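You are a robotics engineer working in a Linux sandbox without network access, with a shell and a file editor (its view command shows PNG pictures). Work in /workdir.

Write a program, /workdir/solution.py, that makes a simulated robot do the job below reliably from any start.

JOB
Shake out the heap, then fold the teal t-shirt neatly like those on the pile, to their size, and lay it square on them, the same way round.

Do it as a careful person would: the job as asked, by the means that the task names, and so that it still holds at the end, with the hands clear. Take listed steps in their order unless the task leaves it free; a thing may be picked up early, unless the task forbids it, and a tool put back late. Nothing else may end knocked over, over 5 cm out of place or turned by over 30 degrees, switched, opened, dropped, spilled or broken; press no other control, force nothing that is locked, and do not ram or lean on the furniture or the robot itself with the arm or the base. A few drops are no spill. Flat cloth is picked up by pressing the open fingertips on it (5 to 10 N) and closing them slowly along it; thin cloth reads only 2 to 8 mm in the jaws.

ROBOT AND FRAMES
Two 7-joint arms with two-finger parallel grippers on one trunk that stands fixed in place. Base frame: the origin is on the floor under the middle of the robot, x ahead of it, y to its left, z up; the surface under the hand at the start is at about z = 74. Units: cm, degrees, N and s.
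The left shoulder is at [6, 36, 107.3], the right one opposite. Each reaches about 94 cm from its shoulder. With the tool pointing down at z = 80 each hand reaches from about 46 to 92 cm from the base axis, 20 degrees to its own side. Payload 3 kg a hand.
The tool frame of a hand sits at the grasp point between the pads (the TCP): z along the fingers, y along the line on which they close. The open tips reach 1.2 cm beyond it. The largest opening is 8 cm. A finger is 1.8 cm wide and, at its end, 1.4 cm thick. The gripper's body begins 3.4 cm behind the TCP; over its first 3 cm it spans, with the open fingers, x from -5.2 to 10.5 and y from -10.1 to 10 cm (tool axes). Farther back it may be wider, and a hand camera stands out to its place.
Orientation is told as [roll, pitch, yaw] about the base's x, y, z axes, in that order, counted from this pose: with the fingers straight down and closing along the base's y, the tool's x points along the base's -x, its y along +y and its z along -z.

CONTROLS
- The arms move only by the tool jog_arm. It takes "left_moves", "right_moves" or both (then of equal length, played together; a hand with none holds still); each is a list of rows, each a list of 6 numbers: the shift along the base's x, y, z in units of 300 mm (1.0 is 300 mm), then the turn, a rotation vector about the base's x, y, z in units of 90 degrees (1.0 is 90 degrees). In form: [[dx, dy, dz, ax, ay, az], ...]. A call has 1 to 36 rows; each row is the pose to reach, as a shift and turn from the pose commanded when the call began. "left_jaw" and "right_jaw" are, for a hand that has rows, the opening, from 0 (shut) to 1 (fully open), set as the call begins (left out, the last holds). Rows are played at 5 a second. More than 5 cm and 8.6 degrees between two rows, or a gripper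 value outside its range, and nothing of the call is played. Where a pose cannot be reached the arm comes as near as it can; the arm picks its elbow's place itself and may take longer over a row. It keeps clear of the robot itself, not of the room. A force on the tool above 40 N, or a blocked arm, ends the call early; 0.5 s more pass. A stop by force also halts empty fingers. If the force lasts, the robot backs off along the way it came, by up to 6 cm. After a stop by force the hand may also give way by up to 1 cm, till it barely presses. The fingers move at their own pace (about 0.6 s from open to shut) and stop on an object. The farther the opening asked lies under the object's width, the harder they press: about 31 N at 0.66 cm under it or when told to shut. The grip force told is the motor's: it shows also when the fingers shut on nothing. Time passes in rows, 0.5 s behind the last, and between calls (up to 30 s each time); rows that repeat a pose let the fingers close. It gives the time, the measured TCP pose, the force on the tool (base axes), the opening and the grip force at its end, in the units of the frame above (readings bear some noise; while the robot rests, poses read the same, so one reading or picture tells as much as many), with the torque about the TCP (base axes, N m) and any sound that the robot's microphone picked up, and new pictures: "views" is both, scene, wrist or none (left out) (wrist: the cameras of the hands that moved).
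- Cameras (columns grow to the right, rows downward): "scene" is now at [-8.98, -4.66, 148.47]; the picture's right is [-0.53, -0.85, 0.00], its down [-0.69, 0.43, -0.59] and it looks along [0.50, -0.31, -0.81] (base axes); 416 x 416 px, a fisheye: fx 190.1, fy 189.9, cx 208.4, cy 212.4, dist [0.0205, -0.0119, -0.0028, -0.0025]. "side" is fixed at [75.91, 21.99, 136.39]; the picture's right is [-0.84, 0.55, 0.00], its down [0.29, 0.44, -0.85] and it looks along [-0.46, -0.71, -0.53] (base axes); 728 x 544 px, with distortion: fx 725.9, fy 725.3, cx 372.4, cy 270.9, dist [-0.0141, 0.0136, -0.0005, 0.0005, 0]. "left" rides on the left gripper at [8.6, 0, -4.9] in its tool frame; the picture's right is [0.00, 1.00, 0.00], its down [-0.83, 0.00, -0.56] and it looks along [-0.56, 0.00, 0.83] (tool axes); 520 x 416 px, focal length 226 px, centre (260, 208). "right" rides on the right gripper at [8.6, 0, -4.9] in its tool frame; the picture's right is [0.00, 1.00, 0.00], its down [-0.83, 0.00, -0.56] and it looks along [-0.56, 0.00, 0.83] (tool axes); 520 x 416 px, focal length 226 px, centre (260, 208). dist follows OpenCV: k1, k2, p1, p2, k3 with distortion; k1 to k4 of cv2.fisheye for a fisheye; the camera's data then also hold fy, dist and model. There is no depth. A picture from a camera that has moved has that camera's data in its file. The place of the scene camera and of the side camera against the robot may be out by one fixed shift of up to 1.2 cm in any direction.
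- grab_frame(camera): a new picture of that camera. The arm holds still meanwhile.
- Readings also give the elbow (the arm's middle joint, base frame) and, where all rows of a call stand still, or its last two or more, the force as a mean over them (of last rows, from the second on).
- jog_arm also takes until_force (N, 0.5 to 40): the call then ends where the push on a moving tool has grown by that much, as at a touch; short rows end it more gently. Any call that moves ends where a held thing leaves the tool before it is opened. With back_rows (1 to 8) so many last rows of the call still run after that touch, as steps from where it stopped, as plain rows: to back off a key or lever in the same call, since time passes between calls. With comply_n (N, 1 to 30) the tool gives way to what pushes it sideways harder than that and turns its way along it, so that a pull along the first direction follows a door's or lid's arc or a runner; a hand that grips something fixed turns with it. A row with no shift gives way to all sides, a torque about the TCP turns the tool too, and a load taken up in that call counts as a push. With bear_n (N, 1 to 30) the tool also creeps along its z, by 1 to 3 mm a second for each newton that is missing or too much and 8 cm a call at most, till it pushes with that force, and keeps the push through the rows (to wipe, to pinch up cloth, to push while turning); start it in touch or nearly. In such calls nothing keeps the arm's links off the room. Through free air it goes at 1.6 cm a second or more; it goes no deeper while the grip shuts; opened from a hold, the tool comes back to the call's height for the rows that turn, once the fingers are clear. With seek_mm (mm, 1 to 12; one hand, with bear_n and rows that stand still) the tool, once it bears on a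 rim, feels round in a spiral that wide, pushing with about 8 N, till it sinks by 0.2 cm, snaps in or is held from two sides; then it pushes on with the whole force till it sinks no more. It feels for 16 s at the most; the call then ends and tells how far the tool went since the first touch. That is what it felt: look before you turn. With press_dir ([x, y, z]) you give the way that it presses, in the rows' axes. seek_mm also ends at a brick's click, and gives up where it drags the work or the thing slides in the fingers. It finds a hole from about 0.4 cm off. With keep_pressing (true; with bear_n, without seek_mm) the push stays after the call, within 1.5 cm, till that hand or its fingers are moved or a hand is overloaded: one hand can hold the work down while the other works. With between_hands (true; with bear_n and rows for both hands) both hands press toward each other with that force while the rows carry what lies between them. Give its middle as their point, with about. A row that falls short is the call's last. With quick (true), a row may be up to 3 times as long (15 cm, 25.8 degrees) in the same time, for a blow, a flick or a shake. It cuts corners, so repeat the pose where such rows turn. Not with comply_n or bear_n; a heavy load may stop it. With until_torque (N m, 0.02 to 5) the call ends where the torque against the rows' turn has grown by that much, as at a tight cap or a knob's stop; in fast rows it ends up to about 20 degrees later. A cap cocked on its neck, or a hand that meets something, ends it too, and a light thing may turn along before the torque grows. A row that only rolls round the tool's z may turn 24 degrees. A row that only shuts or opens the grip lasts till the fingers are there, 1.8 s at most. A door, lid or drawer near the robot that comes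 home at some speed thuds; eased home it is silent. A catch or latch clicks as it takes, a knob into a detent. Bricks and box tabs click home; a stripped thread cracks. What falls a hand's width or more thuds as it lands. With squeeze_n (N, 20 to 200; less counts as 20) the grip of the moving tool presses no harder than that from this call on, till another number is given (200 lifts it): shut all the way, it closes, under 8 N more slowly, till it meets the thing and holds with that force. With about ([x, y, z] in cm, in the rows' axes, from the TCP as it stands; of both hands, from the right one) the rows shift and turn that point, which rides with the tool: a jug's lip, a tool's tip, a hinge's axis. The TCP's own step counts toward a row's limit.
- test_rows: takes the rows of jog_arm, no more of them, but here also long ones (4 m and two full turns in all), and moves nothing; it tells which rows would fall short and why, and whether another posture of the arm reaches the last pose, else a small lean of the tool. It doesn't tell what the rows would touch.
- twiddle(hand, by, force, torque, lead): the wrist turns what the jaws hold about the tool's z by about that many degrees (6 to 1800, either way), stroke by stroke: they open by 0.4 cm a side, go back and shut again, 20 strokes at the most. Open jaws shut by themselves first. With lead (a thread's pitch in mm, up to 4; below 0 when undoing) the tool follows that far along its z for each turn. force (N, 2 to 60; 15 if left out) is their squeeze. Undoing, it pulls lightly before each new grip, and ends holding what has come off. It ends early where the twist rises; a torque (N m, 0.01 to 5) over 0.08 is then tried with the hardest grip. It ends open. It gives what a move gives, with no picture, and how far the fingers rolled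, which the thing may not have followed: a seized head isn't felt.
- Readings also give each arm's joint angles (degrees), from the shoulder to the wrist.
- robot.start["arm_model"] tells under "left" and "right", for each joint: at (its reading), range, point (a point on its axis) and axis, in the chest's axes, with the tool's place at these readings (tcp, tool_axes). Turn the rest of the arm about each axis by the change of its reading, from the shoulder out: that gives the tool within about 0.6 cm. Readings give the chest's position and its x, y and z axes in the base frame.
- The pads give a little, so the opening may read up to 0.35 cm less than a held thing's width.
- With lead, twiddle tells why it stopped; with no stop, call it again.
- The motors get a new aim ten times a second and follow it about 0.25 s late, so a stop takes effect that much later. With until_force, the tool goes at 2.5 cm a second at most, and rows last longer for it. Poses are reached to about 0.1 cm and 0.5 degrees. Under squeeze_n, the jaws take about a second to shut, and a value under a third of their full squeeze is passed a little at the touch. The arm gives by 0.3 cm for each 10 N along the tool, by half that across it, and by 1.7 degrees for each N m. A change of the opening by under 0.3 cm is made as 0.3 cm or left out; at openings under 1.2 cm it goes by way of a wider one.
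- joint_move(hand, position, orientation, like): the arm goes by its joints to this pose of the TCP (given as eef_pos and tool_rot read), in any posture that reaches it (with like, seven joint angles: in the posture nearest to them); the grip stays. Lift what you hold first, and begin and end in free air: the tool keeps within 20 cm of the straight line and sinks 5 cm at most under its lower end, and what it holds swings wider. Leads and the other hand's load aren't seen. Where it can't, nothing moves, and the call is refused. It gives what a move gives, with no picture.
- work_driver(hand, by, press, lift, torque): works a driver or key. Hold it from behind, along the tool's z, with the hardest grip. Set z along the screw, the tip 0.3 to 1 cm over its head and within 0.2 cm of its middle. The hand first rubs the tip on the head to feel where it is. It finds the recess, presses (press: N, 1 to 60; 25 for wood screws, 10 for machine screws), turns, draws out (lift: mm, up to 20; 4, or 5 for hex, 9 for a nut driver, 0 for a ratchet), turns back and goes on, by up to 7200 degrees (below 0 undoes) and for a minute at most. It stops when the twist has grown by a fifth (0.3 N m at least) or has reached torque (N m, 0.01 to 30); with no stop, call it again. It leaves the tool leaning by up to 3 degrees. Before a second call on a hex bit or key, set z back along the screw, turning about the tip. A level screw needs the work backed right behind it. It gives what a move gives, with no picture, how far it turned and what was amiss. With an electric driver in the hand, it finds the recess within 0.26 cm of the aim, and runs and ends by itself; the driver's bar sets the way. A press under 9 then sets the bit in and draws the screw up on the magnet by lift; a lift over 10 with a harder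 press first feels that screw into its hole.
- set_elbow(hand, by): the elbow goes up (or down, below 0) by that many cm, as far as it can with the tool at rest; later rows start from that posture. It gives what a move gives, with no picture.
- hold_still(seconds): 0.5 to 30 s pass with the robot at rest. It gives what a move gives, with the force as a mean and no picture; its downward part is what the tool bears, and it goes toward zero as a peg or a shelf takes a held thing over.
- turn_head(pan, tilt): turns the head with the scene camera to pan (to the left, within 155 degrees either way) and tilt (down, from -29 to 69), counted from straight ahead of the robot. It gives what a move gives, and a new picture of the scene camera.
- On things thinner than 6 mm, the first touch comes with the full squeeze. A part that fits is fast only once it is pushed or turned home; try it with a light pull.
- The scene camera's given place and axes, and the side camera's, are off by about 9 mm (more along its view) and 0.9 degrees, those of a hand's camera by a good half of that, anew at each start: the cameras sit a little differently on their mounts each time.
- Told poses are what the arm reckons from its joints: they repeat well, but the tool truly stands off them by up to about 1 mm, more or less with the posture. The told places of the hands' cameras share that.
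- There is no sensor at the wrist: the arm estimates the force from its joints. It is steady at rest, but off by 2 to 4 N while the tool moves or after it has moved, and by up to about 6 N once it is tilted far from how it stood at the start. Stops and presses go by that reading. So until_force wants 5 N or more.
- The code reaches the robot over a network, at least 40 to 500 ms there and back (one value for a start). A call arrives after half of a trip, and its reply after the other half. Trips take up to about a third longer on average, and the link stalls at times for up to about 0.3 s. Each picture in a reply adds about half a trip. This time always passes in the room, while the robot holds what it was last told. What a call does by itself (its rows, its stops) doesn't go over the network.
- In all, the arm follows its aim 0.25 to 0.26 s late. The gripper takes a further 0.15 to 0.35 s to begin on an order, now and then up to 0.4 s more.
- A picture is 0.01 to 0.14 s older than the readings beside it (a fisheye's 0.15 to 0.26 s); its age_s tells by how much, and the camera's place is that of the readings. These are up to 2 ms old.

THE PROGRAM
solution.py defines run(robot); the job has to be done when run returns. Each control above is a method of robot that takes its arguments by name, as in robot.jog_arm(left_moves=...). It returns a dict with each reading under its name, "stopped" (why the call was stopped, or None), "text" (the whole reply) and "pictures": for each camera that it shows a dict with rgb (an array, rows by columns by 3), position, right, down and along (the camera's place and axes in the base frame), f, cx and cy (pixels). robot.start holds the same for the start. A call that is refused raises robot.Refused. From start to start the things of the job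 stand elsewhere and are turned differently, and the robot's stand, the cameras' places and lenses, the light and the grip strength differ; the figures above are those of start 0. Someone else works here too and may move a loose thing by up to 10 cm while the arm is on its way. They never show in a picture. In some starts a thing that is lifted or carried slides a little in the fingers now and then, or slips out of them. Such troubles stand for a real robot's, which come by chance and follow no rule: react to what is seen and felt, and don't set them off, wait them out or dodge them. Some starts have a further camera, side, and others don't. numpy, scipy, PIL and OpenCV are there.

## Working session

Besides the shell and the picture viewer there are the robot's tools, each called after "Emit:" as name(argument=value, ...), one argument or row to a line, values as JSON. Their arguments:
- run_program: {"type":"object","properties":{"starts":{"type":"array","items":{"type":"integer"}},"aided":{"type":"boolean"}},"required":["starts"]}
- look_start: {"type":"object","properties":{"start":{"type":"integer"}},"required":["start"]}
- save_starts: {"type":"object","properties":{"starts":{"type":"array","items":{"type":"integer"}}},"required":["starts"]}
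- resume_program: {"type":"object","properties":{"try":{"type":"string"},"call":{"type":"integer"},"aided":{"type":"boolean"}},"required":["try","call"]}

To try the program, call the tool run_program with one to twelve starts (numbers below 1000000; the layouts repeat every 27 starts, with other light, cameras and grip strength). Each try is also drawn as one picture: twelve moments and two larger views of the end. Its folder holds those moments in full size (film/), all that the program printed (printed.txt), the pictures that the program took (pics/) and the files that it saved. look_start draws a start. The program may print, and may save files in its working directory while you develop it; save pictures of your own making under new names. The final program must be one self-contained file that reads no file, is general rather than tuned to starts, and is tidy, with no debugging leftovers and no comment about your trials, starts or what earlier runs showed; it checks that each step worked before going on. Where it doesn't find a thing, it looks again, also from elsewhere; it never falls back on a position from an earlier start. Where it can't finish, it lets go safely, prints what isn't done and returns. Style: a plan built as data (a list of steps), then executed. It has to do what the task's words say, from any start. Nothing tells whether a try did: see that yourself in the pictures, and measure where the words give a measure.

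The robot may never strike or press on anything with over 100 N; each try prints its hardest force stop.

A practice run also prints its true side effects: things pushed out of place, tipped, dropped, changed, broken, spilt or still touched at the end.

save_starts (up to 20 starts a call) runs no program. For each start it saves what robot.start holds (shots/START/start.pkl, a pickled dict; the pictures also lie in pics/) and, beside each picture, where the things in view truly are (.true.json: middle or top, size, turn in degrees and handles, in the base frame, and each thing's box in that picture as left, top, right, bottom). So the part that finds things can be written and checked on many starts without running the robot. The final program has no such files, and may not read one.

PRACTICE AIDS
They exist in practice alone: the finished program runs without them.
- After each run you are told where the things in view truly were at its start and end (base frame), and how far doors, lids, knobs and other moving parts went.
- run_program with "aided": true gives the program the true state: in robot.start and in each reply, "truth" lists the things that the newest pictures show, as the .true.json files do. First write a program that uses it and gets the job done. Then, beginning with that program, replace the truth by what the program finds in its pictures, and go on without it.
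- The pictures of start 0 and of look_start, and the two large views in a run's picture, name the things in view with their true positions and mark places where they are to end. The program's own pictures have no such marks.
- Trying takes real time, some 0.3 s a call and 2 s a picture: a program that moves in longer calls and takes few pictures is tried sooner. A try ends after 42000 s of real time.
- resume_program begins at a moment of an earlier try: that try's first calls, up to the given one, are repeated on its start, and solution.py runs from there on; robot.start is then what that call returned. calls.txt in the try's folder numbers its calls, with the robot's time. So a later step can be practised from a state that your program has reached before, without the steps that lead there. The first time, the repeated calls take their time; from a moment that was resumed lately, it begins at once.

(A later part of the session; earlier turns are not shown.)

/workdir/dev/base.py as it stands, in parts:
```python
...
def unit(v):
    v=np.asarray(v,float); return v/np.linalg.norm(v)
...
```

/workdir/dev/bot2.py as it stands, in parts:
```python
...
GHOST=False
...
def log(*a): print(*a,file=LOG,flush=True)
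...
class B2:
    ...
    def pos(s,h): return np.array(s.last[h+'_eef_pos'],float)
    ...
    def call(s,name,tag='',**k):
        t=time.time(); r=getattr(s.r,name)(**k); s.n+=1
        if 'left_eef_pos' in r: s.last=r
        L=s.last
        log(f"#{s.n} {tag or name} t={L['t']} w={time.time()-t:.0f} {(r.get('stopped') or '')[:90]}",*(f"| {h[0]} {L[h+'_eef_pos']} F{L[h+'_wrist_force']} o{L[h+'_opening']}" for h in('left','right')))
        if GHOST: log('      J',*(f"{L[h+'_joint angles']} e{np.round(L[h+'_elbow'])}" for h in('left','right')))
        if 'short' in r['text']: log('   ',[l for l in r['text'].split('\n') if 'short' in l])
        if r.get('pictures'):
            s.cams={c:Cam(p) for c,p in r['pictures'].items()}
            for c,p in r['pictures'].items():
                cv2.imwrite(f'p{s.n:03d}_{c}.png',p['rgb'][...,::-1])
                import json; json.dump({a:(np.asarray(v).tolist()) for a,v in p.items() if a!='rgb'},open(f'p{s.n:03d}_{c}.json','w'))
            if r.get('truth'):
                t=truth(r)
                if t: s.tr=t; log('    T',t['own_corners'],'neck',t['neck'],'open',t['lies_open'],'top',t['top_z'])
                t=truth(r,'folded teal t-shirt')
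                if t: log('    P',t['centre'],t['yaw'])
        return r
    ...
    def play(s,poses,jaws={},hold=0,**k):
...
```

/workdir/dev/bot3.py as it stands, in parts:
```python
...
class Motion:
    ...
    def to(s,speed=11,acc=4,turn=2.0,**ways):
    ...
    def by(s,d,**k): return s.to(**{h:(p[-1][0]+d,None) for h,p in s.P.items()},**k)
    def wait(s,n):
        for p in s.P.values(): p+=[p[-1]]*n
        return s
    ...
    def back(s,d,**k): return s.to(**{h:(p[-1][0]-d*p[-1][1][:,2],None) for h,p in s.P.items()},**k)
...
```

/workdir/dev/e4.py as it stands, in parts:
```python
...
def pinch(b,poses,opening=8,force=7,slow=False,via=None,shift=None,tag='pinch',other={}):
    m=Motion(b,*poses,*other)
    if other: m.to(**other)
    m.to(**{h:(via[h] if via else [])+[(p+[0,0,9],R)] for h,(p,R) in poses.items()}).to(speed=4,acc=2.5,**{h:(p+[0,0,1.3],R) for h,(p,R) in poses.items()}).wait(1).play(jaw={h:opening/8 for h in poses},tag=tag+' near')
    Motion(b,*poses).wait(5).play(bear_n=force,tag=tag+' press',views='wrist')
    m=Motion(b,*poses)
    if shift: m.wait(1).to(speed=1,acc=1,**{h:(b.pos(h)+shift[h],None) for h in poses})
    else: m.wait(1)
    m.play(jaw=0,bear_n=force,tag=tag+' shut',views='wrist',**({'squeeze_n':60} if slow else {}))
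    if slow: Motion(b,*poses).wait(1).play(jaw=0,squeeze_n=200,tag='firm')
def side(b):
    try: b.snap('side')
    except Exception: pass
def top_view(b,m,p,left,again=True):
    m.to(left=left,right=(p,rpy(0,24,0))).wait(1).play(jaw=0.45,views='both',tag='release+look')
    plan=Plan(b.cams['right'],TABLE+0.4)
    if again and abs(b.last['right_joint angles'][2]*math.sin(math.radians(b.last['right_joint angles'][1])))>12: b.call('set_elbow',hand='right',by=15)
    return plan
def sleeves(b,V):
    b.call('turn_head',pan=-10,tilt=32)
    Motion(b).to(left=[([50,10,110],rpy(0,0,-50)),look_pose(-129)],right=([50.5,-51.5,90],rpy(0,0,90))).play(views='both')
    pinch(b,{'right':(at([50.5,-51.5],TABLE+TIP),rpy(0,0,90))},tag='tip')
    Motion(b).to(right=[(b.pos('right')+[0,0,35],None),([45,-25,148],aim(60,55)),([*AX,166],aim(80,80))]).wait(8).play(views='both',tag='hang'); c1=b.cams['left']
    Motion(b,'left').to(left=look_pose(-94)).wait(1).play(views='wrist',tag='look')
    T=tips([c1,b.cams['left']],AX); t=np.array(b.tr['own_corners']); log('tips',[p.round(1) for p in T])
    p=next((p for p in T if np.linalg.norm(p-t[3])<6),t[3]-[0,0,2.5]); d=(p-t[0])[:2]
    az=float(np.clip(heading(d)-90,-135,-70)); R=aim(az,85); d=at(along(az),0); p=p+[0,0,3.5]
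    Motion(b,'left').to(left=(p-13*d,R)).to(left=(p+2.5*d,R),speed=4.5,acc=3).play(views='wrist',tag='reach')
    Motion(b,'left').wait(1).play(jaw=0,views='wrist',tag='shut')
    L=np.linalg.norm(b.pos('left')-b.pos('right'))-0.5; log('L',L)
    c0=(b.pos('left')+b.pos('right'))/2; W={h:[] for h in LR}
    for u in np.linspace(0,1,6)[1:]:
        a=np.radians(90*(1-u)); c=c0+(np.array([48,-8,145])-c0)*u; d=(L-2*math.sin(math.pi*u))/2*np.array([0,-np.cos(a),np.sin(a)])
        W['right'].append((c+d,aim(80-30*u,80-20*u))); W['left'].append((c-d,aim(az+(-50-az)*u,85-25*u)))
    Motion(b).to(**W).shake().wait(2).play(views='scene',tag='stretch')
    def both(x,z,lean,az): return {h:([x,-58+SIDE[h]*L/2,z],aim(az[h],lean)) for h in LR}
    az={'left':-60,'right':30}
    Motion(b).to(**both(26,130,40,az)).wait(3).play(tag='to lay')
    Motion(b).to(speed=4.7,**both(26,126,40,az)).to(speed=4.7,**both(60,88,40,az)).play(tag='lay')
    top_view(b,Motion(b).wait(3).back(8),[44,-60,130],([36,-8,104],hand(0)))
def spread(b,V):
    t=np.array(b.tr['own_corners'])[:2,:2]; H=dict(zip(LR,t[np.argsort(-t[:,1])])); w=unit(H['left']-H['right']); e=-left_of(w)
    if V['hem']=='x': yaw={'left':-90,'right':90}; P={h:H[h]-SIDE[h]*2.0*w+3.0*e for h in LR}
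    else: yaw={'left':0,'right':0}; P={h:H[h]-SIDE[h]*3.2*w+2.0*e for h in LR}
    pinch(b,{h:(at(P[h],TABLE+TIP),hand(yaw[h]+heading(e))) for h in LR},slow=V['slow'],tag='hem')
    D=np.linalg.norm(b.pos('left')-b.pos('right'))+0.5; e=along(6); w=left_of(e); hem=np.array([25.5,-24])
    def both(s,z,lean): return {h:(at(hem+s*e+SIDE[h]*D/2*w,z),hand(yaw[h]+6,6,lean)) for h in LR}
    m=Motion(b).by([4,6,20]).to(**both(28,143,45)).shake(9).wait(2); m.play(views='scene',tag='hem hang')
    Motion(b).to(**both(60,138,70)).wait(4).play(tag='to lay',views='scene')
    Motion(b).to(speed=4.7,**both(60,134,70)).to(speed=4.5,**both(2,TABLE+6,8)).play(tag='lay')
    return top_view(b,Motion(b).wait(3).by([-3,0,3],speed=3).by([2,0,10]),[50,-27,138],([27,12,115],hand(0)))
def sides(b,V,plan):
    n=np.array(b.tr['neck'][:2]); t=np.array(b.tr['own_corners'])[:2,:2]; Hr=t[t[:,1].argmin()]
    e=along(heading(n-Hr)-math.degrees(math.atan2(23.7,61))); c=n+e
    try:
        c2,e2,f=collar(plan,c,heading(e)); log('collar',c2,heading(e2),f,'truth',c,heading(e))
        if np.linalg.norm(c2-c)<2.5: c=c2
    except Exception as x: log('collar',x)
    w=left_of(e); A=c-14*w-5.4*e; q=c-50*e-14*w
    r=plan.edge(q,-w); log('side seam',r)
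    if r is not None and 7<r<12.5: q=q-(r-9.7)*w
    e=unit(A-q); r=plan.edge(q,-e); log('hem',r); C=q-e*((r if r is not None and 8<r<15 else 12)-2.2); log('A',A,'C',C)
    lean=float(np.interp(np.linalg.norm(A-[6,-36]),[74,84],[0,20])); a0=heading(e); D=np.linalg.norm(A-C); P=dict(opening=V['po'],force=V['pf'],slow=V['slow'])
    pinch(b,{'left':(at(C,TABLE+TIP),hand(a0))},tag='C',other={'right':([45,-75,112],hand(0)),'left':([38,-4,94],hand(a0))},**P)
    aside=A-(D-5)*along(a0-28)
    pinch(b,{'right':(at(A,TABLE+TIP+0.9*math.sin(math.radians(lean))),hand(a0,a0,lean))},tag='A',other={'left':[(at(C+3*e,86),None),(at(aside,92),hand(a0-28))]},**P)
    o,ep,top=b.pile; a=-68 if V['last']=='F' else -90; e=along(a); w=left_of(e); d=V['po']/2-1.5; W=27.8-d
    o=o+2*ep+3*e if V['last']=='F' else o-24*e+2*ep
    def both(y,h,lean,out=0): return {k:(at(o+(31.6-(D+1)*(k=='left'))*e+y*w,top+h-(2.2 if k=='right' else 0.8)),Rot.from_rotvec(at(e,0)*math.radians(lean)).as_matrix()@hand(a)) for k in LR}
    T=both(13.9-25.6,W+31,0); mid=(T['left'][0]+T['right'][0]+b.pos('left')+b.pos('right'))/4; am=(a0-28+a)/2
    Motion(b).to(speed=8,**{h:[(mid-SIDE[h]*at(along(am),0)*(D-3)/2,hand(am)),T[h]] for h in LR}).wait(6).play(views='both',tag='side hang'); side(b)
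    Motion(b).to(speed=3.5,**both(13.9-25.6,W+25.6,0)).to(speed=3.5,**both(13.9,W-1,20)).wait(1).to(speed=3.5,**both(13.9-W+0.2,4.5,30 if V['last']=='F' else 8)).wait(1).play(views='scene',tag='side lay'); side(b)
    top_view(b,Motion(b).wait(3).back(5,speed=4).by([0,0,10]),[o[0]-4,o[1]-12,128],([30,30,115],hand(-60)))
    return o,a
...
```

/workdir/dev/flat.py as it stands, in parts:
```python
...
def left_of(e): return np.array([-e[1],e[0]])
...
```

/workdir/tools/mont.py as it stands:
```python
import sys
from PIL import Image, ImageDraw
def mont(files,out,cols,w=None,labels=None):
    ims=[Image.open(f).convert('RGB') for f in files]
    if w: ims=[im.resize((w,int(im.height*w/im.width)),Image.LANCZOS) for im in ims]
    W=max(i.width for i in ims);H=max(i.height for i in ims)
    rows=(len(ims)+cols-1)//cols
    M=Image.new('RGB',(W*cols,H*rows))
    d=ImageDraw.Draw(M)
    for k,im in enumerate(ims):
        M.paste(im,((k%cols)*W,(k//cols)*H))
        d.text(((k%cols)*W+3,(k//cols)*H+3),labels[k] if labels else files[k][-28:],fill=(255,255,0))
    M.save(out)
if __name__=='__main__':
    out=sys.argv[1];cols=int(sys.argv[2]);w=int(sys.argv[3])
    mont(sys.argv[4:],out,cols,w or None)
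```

```bash
cd /workdir; grep -B2 -E "short|Trace|Error|stopped" runs/015_start*/log.txt | cut -c10-300; grep -B5 -A1 set_elbow runs/015_start1/log.txt | grep -E "^#|J " | cut -c1-170; grep -E "^#" runs/015_start15/log.txt | sed -E 's/ w=.*//' | tr '\n' ';'
```

```text
start15/log.txt-#38 length hang t=103.6 w=6  | l [61.17, -14.91, 109.09] F[0.0, -0.5, -0.3] o8.01 | r [39.19, -14.21, 111.21] F[0.7, -1.8, -0.7] o8.01
start15/log.txt-      J [40.2, 55.8, 3.7, 28.2, 1.6, 101.0, -137.1] e[ 29.  16. 118.] [78.3, -40.6, -36.9, 143.6, -30.5, 68.5, 58.3] e[  8. -52. 136.]
start15/log.txt:    ['left hand out of reach, approached as far as the arm can: row 5 (row 5: the arm is stretched; short by 3.4 cm and 0.0 degrees)']

start17/log.txt-#36 length near t=99.0 w=8  | l [70.5, -9.89, 83.13] F[0.3, 0.5, 0.5] o7.99 | r [52.1, -17.62, 83.08] F[0.6, -0.5, -0.2] o7.99
start17/log.txt-      J [19.7, 90.2, 79.6, 24.1, -73.9, 88.3, -114.7] e[ 33.  18. 106.] [148.5, -25.9, -133.1, 138.8, -49.2, 23.1, 35.0] e[ 25. -41. 133.]
start17/log.txt:    ['left hand out of reach, approached as far as the arm can: row 12 (row 12: the arm is stretched; short by 2.2 cm and 0.0 degrees)']
      J [-98.7, -55.7, 136.7, 82.5, 83.2, 30.1, -62.9] e[ 16.   8. 120.] [95.0, -66.3, -129.3, 71.5, -6.8, 52.6, -84.6] e[ 15. -66. 115.]
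#13 release+look t=32.7 w=7  | l [36.01, -7.99, 104.08] F[-0.3, -0.9, 0.3] o8.0 | r [43.97, -60.0, 129.95] F[-0.9, 1.9, 1.5] o8.0
      J [-39.0, -40.2, 83.8, 121.4, 42.8, 69.8, 25.6] e[ -4.  17. 132.] [81.3, 8.0, -113.8, 86.4, -6.5, 116.5, -36.2] e[ 14. -36. 139.]
#14 set_elbow t=33.9 w=2  | l [36.02, -8.01, 104.06] F[-0.3, -0.8, 0.4] o8.0 | r [43.97, -60.04, 129.97] F[-0.6, 1.5, 1.2] o8.0
      J [-39.1, -40.1, 83.8, 121.4, 42.8, 69.9, 25.6] e[ -4.  17. 132.] [81.2, 7.7, -113.6, 86.2, -6.6, 116.7, -36.1] e[ 14. -36. 139.]
#20 lay t=54.4 w=6  | l [25.17, -2.2, 80.53] F[0.7, -1.1, 0.9] o8.0 | r [29.76, -45.36, 80.51] F[-0.2, 2.0, 0.9] o8.0
      J [4.7, 25.2, 51.9, 146.0, -65.8, 29.5, 30.6] e[ 24.  28. 134.] [74.7, 10.9, -89.1, 168.8, 35.8, 31.7, -146.7] e[ 16. -32. 138.]
#21 release+look t=59.0 w=10  | l [27.02, 12.02, 115.02] F[0.2, 0.0, -0.7] o8.0 | r [50.0, -26.94, 137.95] F[-2.6, 2.1, 0.0] o8.0
      J [-86.2, 54.5, 147.8, 144.9, -26.0, 85.5, 75.4] e[ 12.  57. 131.] [58.2, 39.4, -103.2, 50.5, 40.9, 150.2, -19.5] e[ 23. -24. 133.]
#22 set_elbow t=61.0 w=3  | l [27.0, 12.0, 115.02] F[0.4, 0.1, -0.7] o8.0 | r [50.04, -27.01, 137.94] F[-3.1, 2.5, 1.8] o8.0
      J [-86.2, 54.5, 147.8, 144.9, -26.1, 85.5, 75.4] e[ 12.  57. 131.] [53.8, 16.5, -61.2, 54.9, 16.7, 140.0, 1.3] e[ 19. -30. 136.]
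#30 side lay t=85.0 w=10  | l [26.37, 4.29, 81.53] F[0.7, -1.7, 1.5] o8.0 | r [47.19, -47.12, 91.93] F[-0.1, 2.0, 2.7] o8.0
      J [-17.5, 45.0, 77.8, 151.9, -91.3, 72.0, 64.1] e[ 31.  35. 128.] [54.5, -29.1, -89.5, 161.2, -45.7, 4.2, 74.1] e[  4. -53. 135.]
#31 release+look t=88.6 w=8  | l [29.9, 30.02, 115.03] F[0.3, 0.2, 0.6] o8.0 | r [42.25, -25.26, 128.1] F[-3.1, 3.1, 1.6] o8.0
      J [-93.7, 85.8, 144.0, 149.2, -38.9, 110.4, 7.5] e[  9.  67. 116.] [80.9, -27.8, -50.6, 101.1, -7.7, 117.2, 34.9] e[ 11. -47. 138.]
#32 set_elbow t=90.2 w=3  | l [29.98, 30.0, 115.04] F[0.1, 0.2, 0.9] o8.0 | r [42.32, -25.23, 128.06] F[-2.8, 3.3, 1.7] o8.0
      J [-93.7, 85.8, 143.8, 149.1, -39.0, 110.4, 7.4] e[  9.  67. 116.] [58.6, -19.1, -36.6, 101.3, -1.3, 116.2, 25.3] e[  8. -42. 139.]
#1 turn_head t=1.3;#2 jog_arm t=4.4;#3 tip near t=6.3;#4 tip press t=8.0;#5 tip shut t=8.9;#6 hang t=13.3;#7 look t=15.2;#8 reach t=17.6;#9 shut t=18.5;#10 stretch t=22.2;#11 to lay t=24.9;#12 lay t=28.9;#13 release+look t=33.0;#14 hem near t=36.2;#15 hem press t=37.9;#16 hem shut t=38.7;#17 firm t=39.6;#18 hem hang t=44.6;#19 to lay t=48.1;#20 lay t=52.7;#21 release+look t=57.0;#22 C near t=62.5;#23 C press t=64.2;#24 C shut t=65.1;#25 firm t=66.0;#26 A near t=70.2;#27 A press t=71.8;#28 A shut t=72.7;#29 firm t=73.6;#30 side hang t=77.5;#31 side lay t=83.2;#32 release+look t=90.4;#33 set_elbow t=92.1;#34 length near t=96.8;#35 length press t=98.7;#36 length shut t=99.7;#37 firm t=100.7;#38 length hang t=103.6;#39 length lay t=111.5;#40 length lay t=113.4;#41 release+look t=117.2;#42 jog_arm t=119.8;
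```

```bash
cd /workdir; python3 - <<'E'
s=open('dev/e4.py').read()
s=s.replace("""    if slow: Motion(b,*poses).wait(1).play(jaw=0,squeeze_n=200,tag='firm')
""","""    if slow: Motion(b,*poses).wait(1).play(jaw=0,squeeze_n=200,tag='firm')
    miss=[h for h in poses if b.last[h+'_opening']<0.07]
    if miss and not GHOST:
        log('MISS',miss)
        if tag.endswith('again'): raise Exception('missed')
        Motion(b,*miss).by([0,0,2],speed=2).wait(2).play(jaw=1,tag='reopen')
        Motion(b,*miss).wait(7).play(bear_n=12,tag='press again',views='wrist')
        Motion(b,*miss).wait(1).play(jaw=0,bear_n=12,tag='shut again',views='wrist')
""")
s=s.replace("""    L=np.linalg.norm(b.pos('left')-b.pos('right'))-0.5; log('L',L)
""","""    if b.last['left_opening']<0.07 and not GHOST:
        log('MISS air'); Motion(b,'left').back(13).wait(6).play(jaw=1,views='wrist',tag='back'); p=np.array(b.tr['own_corners'][3])+[0,0,1]
        Motion(b,'left').to(left=(p-13*d,R)).to(left=(p+2.5*d,R),speed=4.5,acc=3).play(views='wrist',tag='reach')
        Motion(b,'left').wait(1).play(jaw=0,views='wrist',tag='shut'); assert b.last['left_opening']>0.07
    L=np.linalg.norm(b.pos('left')-b.pos('right'))-0.5; log('L',L)
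""")
s=s.replace("w=unit(H['left']-H['right']); e=-left_of(w)\n","w=unit(H['left']-H['right']); e=-left_of(w); assert 30<np.linalg.norm(t[0]-t[1])<55 and w[1]>0.7\n")
s=s.replace("o=o+2*ep+3*e if V['last']=='F' else o-24*e+2*ep","o=np.array([min(o[0]+2,55.5),o[1]]); o=o+3*e if V['last']=='F' else o-24*e")
s=s.replace("    lean=float(np.interp(np.linalg.norm(A-[6,-36])","    assert 44<np.linalg.norm(A-C)<60\n    lean=float(np.interp(np.linalg.norm(A-[6,-36])")
s=s.replace("if again and abs(b.last['right_joint angles'][2]*math.sin(math.radians(b.last['right_joint angles'][1])))>12:","if again and np.cross(unit(b.pos('right')[:2]-[6,-36]),np.array(b.last['right_elbow'][:2])-[6,-36])>4.5:")
s=s.replace("np.cross(unit(b.pos('right')[:2]-[6,-36]),np.array(b.last['right_elbow'][:2])-[6,-36])","left_of(unit(b.pos('right')[:2]-[6,-36]))@(np.array(b.last['right_elbow'][:2])-[6,-36])")
open('dev/e4.py','w').write(s)
s=open('dev/bot2.py').read()
s=s.replace("if GHOST: log('      J'","if name!='grab_frame': log('      J'")
open('dev/bot2.py','w').write(s)
E
./mk.sh dev/base.py dev/kin.py dev/keys.py dev/bot2.py dev/bot3.py dev/tips.py dev/flat.py dev/e4.py; python3 tools/fake.py 0 2 3 5 6 8 1 11 12 17 15 9; grep -E "SHORT|Error|like" /tmp/dry/log.txt | head -20; grep -c "^#" /tmp/dry/log.txt
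```

```text
   SHORT left [26.  3. 90.] 1.8 2 [163.  88. -92. 155.  85.  78.  12.]
   SHORT left [ 60. -13. 118.] 1.3 1 [  38.   46.    6.   33.    0.  105. -137.]
   SHORT left [ 61. -11. 121.] 0.5 1 [  36.   46.    6.   27.    2.  107. -129.]
546
```

Emit:
run_program(
  starts=[0,2,3,5,6,8,1,11,12,17,15,9],
  aided=true,
)

```text
start 0: the program ran to its end; ended at 43 s after 14 calls; force stops 0; side effects: none; picture: runs/016_start0/film.png
truly, at the start (base frame, cm): teal t-shirt middle [58.0, -39.7, 78.4], its own corners (two of the hem, then the upper outer ends) [[48.6, -40.5, 74.4], [59.1, -37.9, 74.2], [50.0, -52.3, 75.2], [51.1, -33.8, 74.1]], the middle of its top edge [68.9, -42.9, 74.5], 12% lying open; folded teal t-shirt middle [53.8, -6.5, 76.9], turned -87.0 degrees; folded teal t-shirt middle [55.4, -5.8, 74.9], turned -90.0 degrees
truly, at the end (base frame, cm): teal t-shirt middle [56.5, -55.1, 75.2], its own corners (two of the hem, then the upper outer ends) [[54.9, -22.3, 75.5], [48.3, -42.1, 74.8], [65.7, -92.1, 75.0], [33.6, -39.1, 74.1]], the middle of its top edge [45.4, -75.0, 74.2], 43% lying open; folded teal t-shirt middle [53.8, -6.5, 76.9], turned -87.0 degrees; folded teal t-shirt middle [55.4, -5.8, 74.9], turned -90.0 degrees
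EXC

start 2: the program ran to its end; ended at 36 s after 13 calls; force stops 0; side effects: none; picture: runs/016_start2/film.png
truly, at the start (base frame, cm): teal t-shirt middle [58.0, -39.7, 78.4], its own corners (two of the hem, then the upper outer ends) [[48.6, -40.5, 74.4], [59.1, -37.9, 74.2], [50.0, -52.3, 75.2], [51.1, -33.8, 74.1]], the middle of its top edge [68.9, -42.9, 74.5], 12% lying open; folded teal t-shirt middle [47.5, -12.5, 76.9], turned -89.0 degrees; folded teal t-shirt middle [49.2, -12.0, 74.9], turned -92.0 degrees
truly, at the end (base frame, cm): teal t-shirt middle [60.0, -55.2, 75.7], its own corners (two of the hem, then the upper outer ends) [[53.4, -31.3, 75.7], [37.9, -52.6, 74.2], [60.8, -92.4, 75.5], [63.6, -31.5, 75.6]], the middle of its top edge [58.9, -63.4, 74.2], 34% lying open; folded teal t-shirt middle [47.5, -12.5, 76.9], turned -89.0 degrees; folded teal t-shirt middle [49.2, -12.0, 74.9], turned -92.0 degrees
EXC

start 3: the program ran to its end; ended at 130 s after 57 calls; force stops 0; side effects: none; picture: runs/016_start3/film.png
truly, at the start (base frame, cm): teal t-shirt middle [58.0, -39.7, 78.4], its own corners (two of the hem, then the upper outer ends) [[48.6, -40.5, 74.4], [59.1, -37.9, 74.2], [50.0, -52.3, 75.2], [51.1, -33.8, 74.1]], the middle of its top edge [68.9, -42.9, 74.5], 12% lying open; folded teal t-shirt middle [55.4, -7.1, 76.9], turned -95.0 degrees; folded teal t-shirt middle [57.1, -7.4, 74.9], turned -97.0 degrees
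truly, at the end (base frame, cm): teal t-shirt middle [59.8, -54.9, 75.7], its own corners (two of the hem, then the upper outer ends) [[54.6, -25.9, 74.9], [38.4, -51.5, 74.2], [60.1, -92.9, 75.3], [61.8, -29.7, 74.7]], the middle of its top edge [55.9, -63.3, 74.2], 34% lying open; folded teal t-shirt middle [56.0, -8.4, 76.9], turned -98.0 degrees; folded teal t-shirt middle [57.5, -8.3, 74.9], turned -100.0 degrees

start 5: the program ran to its end; ended at 43 s after 13 calls; force stops 0; side effects: none; picture: runs/016_start5/film.png
truly, at the start (base frame, cm): teal t-shirt middle [58.0, -39.7, 78.4], its own corners (two of the hem, then the upper outer ends) [[48.6, -40.5, 74.4], [59.1, -37.9, 74.2], [50.0, -52.3, 75.2], [51.1, -33.8, 74.1]], the middle of its top edge [68.9, -42.9, 74.5], 12% lying open; folded teal t-shirt middle [48.9, -7.8, 76.9], turned -88.0 degrees; folded teal t-shirt middle [50.5, -7.1, 74.9], turned -90.0 degrees; purple patch plug middle [56.5, 31.4, 74.6], turned 90.0 degrees
truly, at the end (base frame, cm): teal t-shirt middle [58.1, -51.6, 75.4], its own corners (two of the hem, then the upper outer ends) [[60.3, -21.6, 74.2], [50.7, -40.6, 75.8], [61.8, -88.3, 76.3], [43.3, -34.3, 74.1]], the middle of its top edge [47.5, -70.3, 74.2], 36% lying open; folded teal t-shirt middle [48.9, -7.8, 76.9], turned -88.0 degrees; folded teal t-shirt middle [50.5, -7.1, 74.9], turned -90.0 degrees
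EXC

start 6: the program ran to its end; ended at 38 s after 14 calls; force stops 0; side effects: none; picture: runs/016_start6/film.png
truly, at the start (base frame, cm): teal t-shirt middle [58.0, -39.7, 78.4], its own corners (two of the hem, then the upper outer ends) [[48.6, -40.5, 74.4], [59.1, -37.9, 74.2], [50.0, -52.3, 75.2], [51.1, -33.8, 74.1]], the middle of its top edge [68.9, -42.9, 74.5], 12% lying open; folded teal t-shirt middle [52.6, -7.5, 76.9], turned -88.0 degrees; folded teal t-shirt middle [54.3, -6.9, 74.9], turned -91.0 degrees
truly, at the end (base frame, cm): teal t-shirt middle [61.5, -47.7, 75.9], its own corners (two of the hem, then the upper outer ends) [[61.3, -24.1, 74.2], [50.2, -39.9, 74.2], [61.5, -87.4, 75.5], [62.0, -26.0, 75.0]], the middle of its top edge [59.2, -58.9, 74.2], 24% lying open; folded teal t-shirt middle [52.6, -7.5, 76.9], turned -88.0 degrees; folded teal t-shirt middle [54.3, -6.9, 74.9], turned -91.0 degrees
EXC

start 8: the program ran to its end; ended at 38 s after 14 calls; force stops 0; side effects: none; picture: runs/016_start8/film.png
truly, at the start (base frame, cm): teal t-shirt middle [58.0, -39.7, 78.4], its own corners (two of the hem, then the upper outer ends) [[48.6, -40.5, 74.4], [59.1, -37.9, 74.2], [50.0, -52.3, 75.2], [51.1, -33.8, 74.1]], the middle of its top edge [68.9, -42.9, 74.5], 12% lying open; folded teal t-shirt middle [54.0, -9.4, 76.9], turned -84.0 degrees; folded teal t-shirt middle [55.5, -8.2, 74.9], turned -87.0 degrees
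truly, at the end (base frame, cm): teal t-shirt middle [60.4, -50.4, 75.9], its own corners (two of the hem, then the upper outer ends) [[57.8, -26.1, 74.2], [48.3, -42.0, 74.2], [59.8, -88.1, 75.4], [61.8, -26.6, 74.8]], the middle of its top edge [55.9, -60.7, 74.2], 33% lying open; folded teal t-shirt middle [54.0, -9.4, 76.9], turned -84.0 degrees; folded teal t-shirt middle [55.5, -8.2, 74.9], turned -87.0 degrees
EXC

start 1: the program ran to its end; ended at 148 s after 54 calls; force stops 0; side effects: none; picture: runs/016_start1/film.png
truly, at the start (base frame, cm): teal t-shirt middle [58.0, -39.7, 78.4], its own corners (two of the hem, then the upper outer ends) [[48.6, -40.5, 74.4], [59.1, -37.9, 74.2], [50.0, -52.3, 75.2], [51.1, -33.8, 74.1]], the middle of its top edge [68.9, -42.9, 74.5], 12% lying open; folded teal t-shirt middle [43.2, -10.6, 76.9], turned -89.0 degrees; folded teal t-shirt middle [44.9, -10.1, 74.9], turned -91.0 degrees
truly, at the end (base frame, cm): teal t-shirt middle [60.4, -50.7, 75.7], its own corners (two of the hem, then the upper outer ends) [[53.9, -28.3, 75.1], [35.7, -53.3, 74.4], [62.3, -87.6, 75.6], [62.9, -25.5, 75.0]], the middle of its top edge [59.0, -59.4, 74.2], 35% lying open; folded teal t-shirt middle [43.4, -10.6, 76.9], turned -89.0 degrees; folded teal t-shirt middle [45.2, -10.1, 74.9], turned -91.0 degrees

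start 11: the program ran to its end; ended at 139 s after 59 calls; force stops 0; side effects: none; picture: runs/016_start11/film.png
truly, at the start (base frame, cm): teal t-shirt middle [58.0, -39.7, 78.4], its own corners (two of the hem, then the upper outer ends) [[48.6, -40.5, 74.4], [59.1, -37.9, 74.2], [50.0, -52.3, 75.2], [51.1, -33.8, 74.1]], the middle of its top edge [68.9, -42.9, 74.5], 12% lying open; folded teal t-shirt middle [47.9, -11.8, 76.9], turned -94.0 degrees; folded teal t-shirt middle [49.6, -12.0, 74.9], turned -96.0 degrees
truly, at the end (base frame, cm): teal t-shirt middle [59.9, -57.1, 75.6], its own corners (two of the hem, then the upper outer ends) [[56.3, -27.1, 78.5], [35.9, -55.7, 74.2], [60.6, -95.2, 76.2], [64.3, -33.4, 75.1]], the middle of its top edge [56.6, -64.2, 74.2], 38% lying open; folded teal t-shirt middle [48.4, -12.8, 76.9], turned -96.0 degrees; folded teal t-shirt middle [50.0, -13.0, 74.9], turned -99.0 degrees

start 12: the program ran to its end; ended at 37 s after 14 calls; force stops 0; side effects: none; picture: runs/016_start12/film.png
truly, at the start (base frame, cm): teal t-shirt middle [58.0, -39.7, 78.4], its own corners (two of the hem, then the upper outer ends) [[48.6, -40.5, 74.4], [59.1, -37.9, 74.2], [50.0, -52.3, 75.2], [51.1, -33.8, 74.1]], the middle of its top edge [68.9, -42.9, 74.5], 12% lying open; folded teal t-shirt middle [52.9, -11.3, 76.9], turned -87.0 degrees; folded teal t-shirt middle [54.5, -10.6, 74.9], turned -90.0 degrees
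truly, at the end (base frame, cm): teal t-shirt middle [60.5, -54.8, 75.9], its own corners (two of the hem, then the upper outer ends) [[61.5, -25.3, 74.2], [47.6, -43.7, 74.2], [60.1, -93.2, 76.4], [62.9, -32.2, 75.3]], the middle of its top edge [53.4, -64.8, 74.2], 27% lying open; folded teal t-shirt middle [52.9, -11.3, 76.9], turned -87.0 degrees; folded teal t-shirt middle [54.5, -10.6, 74.9], turned -90.0 degrees
EXC

start 17: the program ran to its end; ended at 149 s after 58 calls; force stops 0; side effects: none; picture: runs/016_start17/film.png
truly, at the start (base frame, cm): teal t-shirt middle [58.0, -39.7, 78.4], its own corners (two of the hem, then the upper outer ends) [[48.6, -40.5, 74.4], [59.1, -37.9, 74.2], [50.0, -52.3, 75.2], [51.1, -33.8, 74.1]], the middle of its top edge [68.9, -42.9, 74.5], 12% lying open; folded teal t-shirt middle [57.9, -9.8, 76.9], turned -99.0 degrees; folded teal t-shirt middle [59.5, -9.8, 74.9], turned -101.0 degrees
truly, at the end (base frame, cm): teal t-shirt middle [59.0, -56.1, 75.6], its own corners (two of the hem, then the upper outer ends) [[56.2, -26.8, 74.1], [34.0, -55.8, 74.2], [59.8, -92.8, 74.5], [64.3, -31.2, 75.0]], the middle of its top edge [59.7, -63.0, 74.3], 37% lying open; folded teal t-shirt middle [57.9, -9.8, 76.9], turned -98.0 degrees; folded teal t-shirt middle [59.6, -9.9, 74.9], turned -100.0 degrees

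start 15: the program ran to its end; ended at 149 s after 58 calls; force stops 0; side effects: none; picture: runs/016_start15/film.png
truly, at the start (base frame, cm): teal t-shirt middle [58.0, -39.7, 78.4], its own corners (two of the hem, then the upper outer ends) [[48.6, -40.5, 74.4], [59.1, -37.9, 74.2], [50.0, -52.3, 75.2], [51.1, -33.8, 74.1]], the middle of its top edge [68.9, -42.9, 74.5], 12% lying open; folded teal t-shirt middle [49.7, -12.7, 76.9], turned -86.0 degrees; folded teal t-shirt middle [51.2, -11.8, 74.9], turned -88.0 degrees
truly, at the end (base frame, cm): teal t-shirt middle [60.0, -55.8, 75.7], its own corners (two of the hem, then the upper outer ends) [[58.3, -27.1, 78.5], [35.2, -54.7, 74.2], [58.9, -90.9, 75.6], [63.1, -30.8, 74.8]], the middle of its top edge [59.1, -62.8, 74.2], 36% lying open; folded teal t-shirt middle [49.7, -12.7, 76.9], turned -86.0 degrees; folded teal t-shirt middle [51.2, -11.8, 74.9], turned -88.0 degrees

start 9: the program ran to its end; ended at 156 s after 59 calls; force stops 0; side effects: none; picture: runs/016_start9/film.png
truly, at the start (base frame, cm): teal t-shirt middle [58.0, -39.7, 78.4], its own corners (two of the hem, then the upper outer ends) [[48.6, -40.5, 74.4], [59.1, -37.9, 74.2], [50.0, -52.3, 75.2], [51.1, -33.8, 74.1]], the middle of its top edge [68.9, -42.9, 74.5], 12% lying open; folded teal t-shirt middle [45.4, -12.9, 76.9], turned -89.0 degrees; folded teal t-shirt middle [47.1, -12.3, 74.9], turned -91.0 degrees
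truly, at the end (base frame, cm): teal t-shirt middle [59.6, -53.6, 75.6], its own corners (two of the hem, then the upper outer ends) [[55.1, -27.0, 74.8], [35.8, -54.0, 74.2], [60.5, -89.0, 76.5], [62.1, -28.6, 74.1]], the middle of its top edge [58.0, -61.8, 74.2], 36% lying open; folded teal t-shirt middle [44.6, -12.8, 76.9], turned -89.0 degrees; folded teal t-shirt middle [46.3, -12.3, 74.9], turned -91.0 degrees
```

```bash
cd /workdir; grep -vE "^      J|^    P" runs/016_start3/log.txt | head -42 | sed -E 's/ F\[[^]]*\]//g' | cut -c1-200; for s in 0 2 3 5 6 8 1 11 12 17 15 9; do echo $s $(grep -E "^tips|^L |MISS air" runs/016_start$s/log.txt | tr -d '\n' | sed 's/array//g; s/  */ /g') $(grep -A2 -E "^#.* look" runs/016_start$s/log.txt | grep " T " | head -1 | cut -c1-100); done
```

```text
start 3 {'hem': 'x', 'slow': True, 'po': 8, 'pf': 12, 'last': 'F', 'across': False, 'half': 10, 'lo': 8, 'lf': 12}
#1 turn_head t=1.2 w=4  | l [40.92, -4.19, 110.45] o8.01 | r [40.48, -53.58, 104.99] o8.01
    T [[48.6, -40.5, 74.4], [59.1, -37.9, 74.2], [50.0, -52.3, 75.2], [51.1, -33.8, 74.1]] neck [68.9, -42.9, 74.5] open 0.12 top 88.4
#2 jog_arm t=4.2 w=8  | l [58.96, 21.03, 100.05] o8.01 | r [50.49, -51.52, 90.02] o8.01
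    T [[48.6, -40.5, 74.4], [59.1, -37.9, 74.2], [50.0, -52.3, 75.2], [51.1, -33.8, 74.1]] neck [68.9, -42.9, 74.5] open 0.12 top 88.4
#3 tip near t=6.1 w=40  | l [58.94, 21.01, 100.02] o8.01 | r [50.51, -51.5, 76.51] o8.01
#4 tip press t=7.7 w=79  | l [58.95, 21.0, 100.02] o8.01 | r [50.52, -51.53, 76.02] o8.01
    T [[48.6, -40.5, 74.4], [59.1, -37.9, 74.2], [50.2, -52.5, 75.5], [51.1, -33.8, 74.1]] neck [68.9, -42.9, 74.5] open 0.12 top 88.4
#5 tip shut t=11.0 w=189  | l [58.94, 21.01, 100.02] o8.01 | r [50.56, -51.49, 75.79] o0.45
    T [[48.3, -40.5, 74.4], [59.1, -38.2, 74.2], [50.5, -52.2, 75.1], [51.1, -33.7, 74.1]] neck [68.9, -43.6, 74.4] open 0.12 top 88.2
#6 hang t=15.7 w=232  | l [58.95, 20.99, 100.02] o8.01 | r [41.93, 0.01, 165.77] o0.42
    T [[36.2, 12.5, 92.1], [43.8, 1.1, 113.5], [42.0, 0.6, 165.0], [42.1, 1.5, 100.5]] neck [33.8, 5.6, 136.0] open 0.07 top 168.0
#7 look t=17.3 w=70  | l [43.87, 26.93, 100.03] o8.01 | r [41.9, -0.02, 165.81] o0.42
    T [[36.8, 10.8, 91.8], [43.3, -1.0, 113.6], [42.0, 0.5, 165.1], [41.5, -1.0, 100.6]] neck [34.6, 6.3, 135.9] open 0.07 top 168.1
tips [array([36.7, 12.2, 92.2])]
#8 reach t=19.9 w=118  | l [39.72, -2.81, 101.61] o8.01 | r [41.94, -0.03, 165.81] o0.42
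    T [[33.0, 3.2, 91.7], [39.8, -5.9, 114.2], [42.0, 0.5, 165.1], [37.5, -8.0, 101.6]] neck [34.3, 5.2, 136.0] open 0.06 top 168.1
#9 shut t=23.1 w=181  | l [39.75, -2.79, 101.59] o0.45 | r [41.94, -0.04, 165.81] o0.42
    T [[37.0, 1.8, 91.2], [40.4, -5.4, 114.1], [42.0, 0.5, 165.1], [38.2, -6.7, 101.2]] neck [35.4, 6.0, 135.8] open 0.05 top 168.1
L 63.81614882749122
#10 stretch t=26.5 w=249  | l [48.0, 23.93, 144.92] o0.45 | r [47.98, -39.8, 144.99] o0.42
    T [[45.2, 24.9, 131.5], [47.2, -2.2, 107.2], [48.1, -39.6, 144.1], [51.4, 24.9, 139.6]] neck [48.3, -10.8, 129.2] open 0.14 top 148.5
#11 to lay t=29.1 w=159  | l [26.0, -26.13, 129.98] o0.45 | r [25.98, -89.96, 129.99] o0.42
#12 lay t=32.3 w=160  | l [59.93, -26.01, 88.06] o0.45 | r [60.02, -89.97, 88.06] o0.42
#13 release+look t=36.0 w=121  | l [36.03, -8.06, 104.02] o3.64 | r [43.99, -60.01, 129.9] o3.61
    T [[54.6, -25.9, 74.9], [38.4, -51.5, 74.2], [60.1, -92.9, 75.3], [61.8, -29.7, 74.7]] neck [55.9, -63.3, 74.2] open 0.34 top 80.6
#14 hem near t=39.5 w=7  | l [54.88, -28.11, 85.34] o8.01 | r [42.0, -51.38, 84.24] o7.95
    ['left hand out of reach, approached as far as the arm can: row 8 (row 8: the arm is stretched; short by 2.0 cm and 7.0 degrees)']
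#15 hem press t=41.0 w=4  | l [54.92, -28.03, 84.25] o8.01 | r [41.97, -51.41, 83.48] o7.95
    T [[54.6, -25.9, 74.9], [38.4, -51.5, 74.2], [60.1, -92.9, 75.3], [61.8, -29.7, 74.7]] neck [55.9, -63.3, 74.2] open 0.34 top 80.6
#16 hem shut t=42.7 w=5  | l [54.94, -28.03, 84.02] o0.0 | r [41.98, -51.46, 83.32] o0.0
    T [[54.6, -25.9, 74.9], [38.4, -51.5, 74.2], [60.1, -92.9, 75.3], [61.8, -29.7, 74.7]] neck [55.9, -63.3, 74.2] open 0.34 top 80.6
#17 firm t=44.3 w=4  | l [54.95, -28.03, 84.01] o0.0 | r [42.01, -51.32, 83.24] o0.0
MISS ['left', 'right']
#18 reopen t=45.4 w=2  | l [55.04, -28.03, 86.01] o7.98 | r [42.03, -51.36, 85.31] o7.98
#19 press again t=47.4 w=5  | l [54.95, -27.92, 82.34] o7.98 | r [42.04, -51.34, 83.62] o7.98
    T [[54.6, -25.9, 74.9], [38.4, -51.5, 74.2], [60.1, -92.9, 75.3], [61.8, -29.7, 74.7]] neck [55.9, -63.3, 74.2] open 0.34 top 80.6
#20 shut again t=49.0 w=4  | l [54.95, -27.92, 82.35] o0.0 | r [42.01, -51.34, 83.25] o0.0
    T [[54.6, -25.9, 74.9], [38.4, -51.5, 74.2], [60.1, -92.9, 75.3], [61.8, -29.7, 74.7]] neck [55.9, -63.3, 74.2] open 0.34 top 80.6
#21 hem hang t=52.6 w=8  | l [52.03, -7.49, 151.18] o0.0 | r [54.82, -34.65, 151.94] o0.0
    ['left hand out of reach, approached as far as the arm can: row 11 (row 11: the arm is stretched; short by 0.7 cm and 0.0 degrees)']
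    T [[54.6, -25.9, 74.9], [38.4, -51.5, 74.2], [60.1, -92.9, 75.3], [61.8, -29.7, 74.7]] neck [55.9, -63.3, 74.2] open 0.34 top 80.6
0 tips [([43.2, 12.7, 91.3])]L 64.2937196030603 T [[43.1, 3.8, 90.6], [36.8, 0.2, 113.1], [41.8, -0.1, 165.1], [37.1, -2.3, 100.4]] neck [41.6,
2 tips [([39.6, 15.5, 92.7])]L 63.94915980833264 T [[38.2, 8.7, 91.3], [43.0, -2.5, 113.5], [41.9, 0.6, 165.2], [42.1, -3.4, 100.5]] neck [35.2,
3 tips [([36.7, 12.2, 92.2])]L 63.81614882749122 T [[36.8, 10.8, 91.8], [43.3, -1.0, 113.6], [42.0, 0.5, 165.1], [41.5, -1.0, 100.6]] neck [34.6,
5 tips [([41.3, 16.7, 92. ])]L 64.13490156254592 T [[40.4, 7.3, 90.6], [40.9, -3.6, 113.1], [41.7, -0.1, 165.0], [38.5, -3.1, 100.3]] neck [39.2,
6 tips [([40.1, 14.1, 92.7])]L 63.319584768313874 T [[38.7, 8.1, 91.8], [42.2, -2.9, 114.1], [42.0, 0.4, 164.7], [40.4, -3.0, 101.1]] neck [37.4,
8 tips [([39.5, 14.7, 92.2])]L 64.10172830505388 T [[38.9, 10.1, 91.1], [42.9, -1.5, 113.1], [41.9, 0.2, 165.1], [40.1, -2.0, 100.3]] neck [38.1,
1 tips [([40. , 16.7, 92.3])]L 64.41890171591012 T [[39.0, 8.4, 90.9], [42.8, -2.9, 113.1], [41.9, 0.3, 165.3], [41.0, -3.8, 100.2]] neck [35.6,
11 tips [([38.3, 13.6, 92.7])]L 63.62845702182457 T [[36.7, 6.9, 91.6], [43.9, -2.1, 113.9], [41.9, 0.2, 165.2], [42.3, -3.7, 100.8]] neck [36.0,
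12 tips [([39.1, 14.7, 92.4])]L 64.06773187901213 T [[38.6, 9.4, 91.1], [43.6, -0.8, 113.2], [41.8, 0.0, 165.1], [40.5, -1.8, 100.3]] neck [36.9,
17 tips [([42.5, 16.4, 92.9])]L 63.806880658293494 T [[42.1, 4.8, 91.4], [39.6, -3.4, 114.2], [41.7, 0.1, 165.1], [42.9, -5.9, 100.9]] neck [35.8,
15 tips [([39.8, 16.1, 92.7])]L 64.04825404300259 T [[38.2, 5.4, 91.3], [44.6, -4.1, 114.0], [41.8, 0.0, 165.1], [43.8, -5.0, 100.4]] neck [35.7,
9 tips [([40.4, 15.7, 92.1])]L 63.895202461052946 T [[38.7, 7.2, 90.8], [41.5, -3.1, 113.5], [42.0, 1.0, 165.3], [42.9, -5.6, 100.9]] neck [35.6,
```

View /workdir/runs/016_start2/film.png

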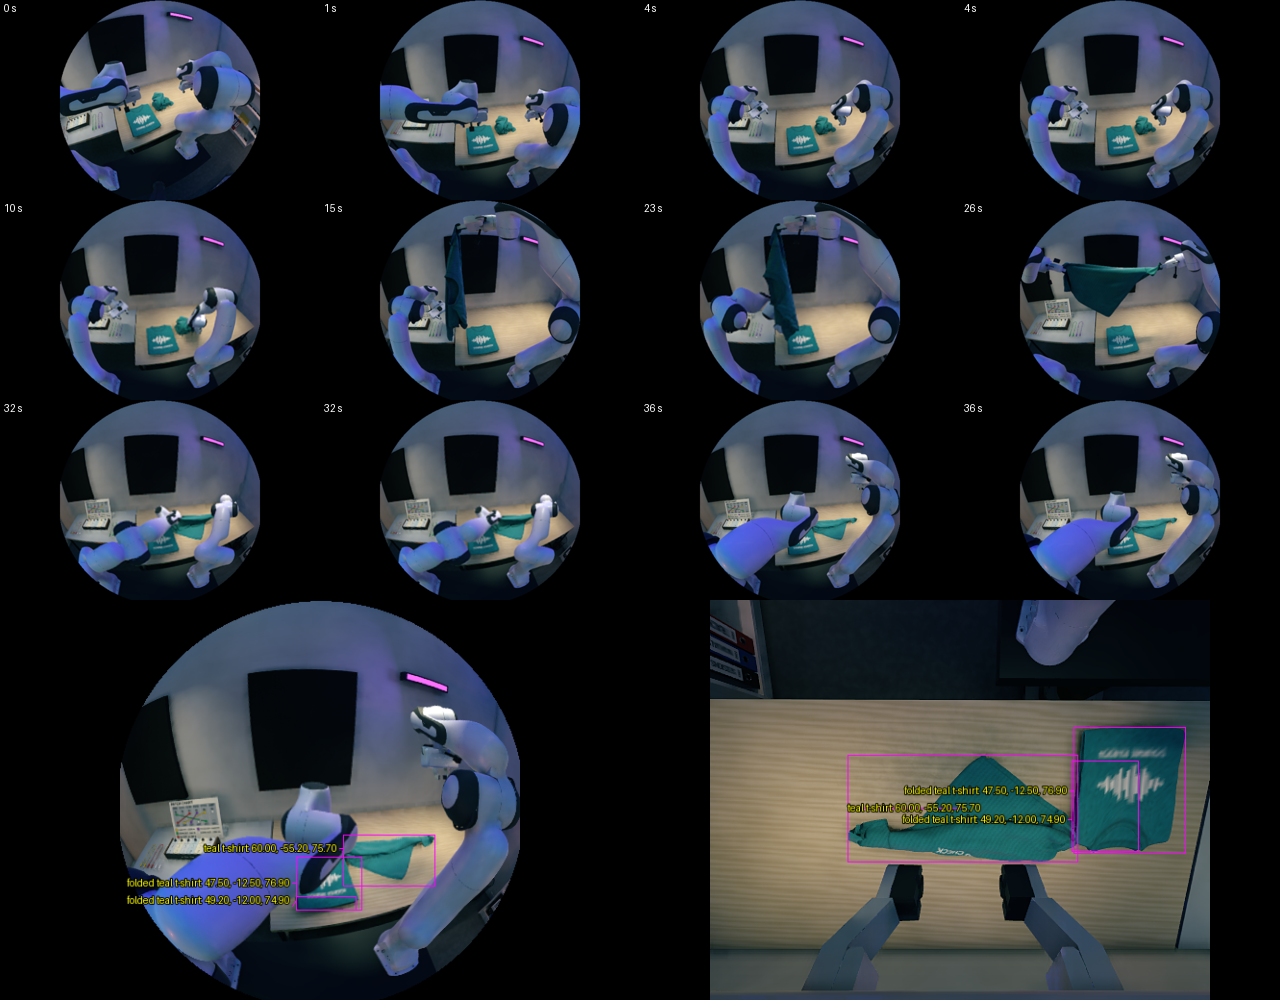

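```bash
cd /workdir; ls runs/016_start3/*.png | head -30 | tr '\n' ' '; R=runs/016_start; python3 tools/mont.py /tmp/m20.png 4 440 ${R}3/p006_left.png ${R}3/p007_left.png ${R}3/p008_left.png ${R}3/p009_left.png ${R}0/p006_left.png ${R}0/p007_left.png ${R}0/p008_left.png ${R}0/p009_left.png ${R}3/p006_scene.png ${R}3/p010_scene.png ${R}0/p006_scene.png ${R}0/p010_scene.png
```

```text
runs/016_start3/film.png runs/016_start3/p001_scene.png runs/016_start3/p002_left.png runs/016_start3/p002_right.png runs/016_start3/p002_scene.png runs/016_start3/p004_right.png runs/016_start3/p005_right.png runs/016_start3/p006_left.png runs/016_start3/p006_right.png runs/016_start3/p006_scene.png runs/016_start3/p007_left.png runs/016_start3/p008_left.png runs/016_start3/p009_left.png runs/016_start3/p010_scene.png runs/016_start3/p013_left.png runs/016_start3/p013_right.png runs/016_start3/p013_scene.png runs/016_start3/p015_left.png runs/016_start3/p015_right.png runs/016_start3/p016_left.png runs/016_start3/p016_right.png runs/016_start3/p019_left.png runs/016_start3/p019_right.png runs/016_start3/p020_left.png runs/016_start3/p020_right.png runs/016_start3/p021_scene.png runs/016_start3/p022_scene.png runs/016_start3/p024_left.png runs/016_start3/p024_right.png runs/016_start3/p024_scene.png 
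```

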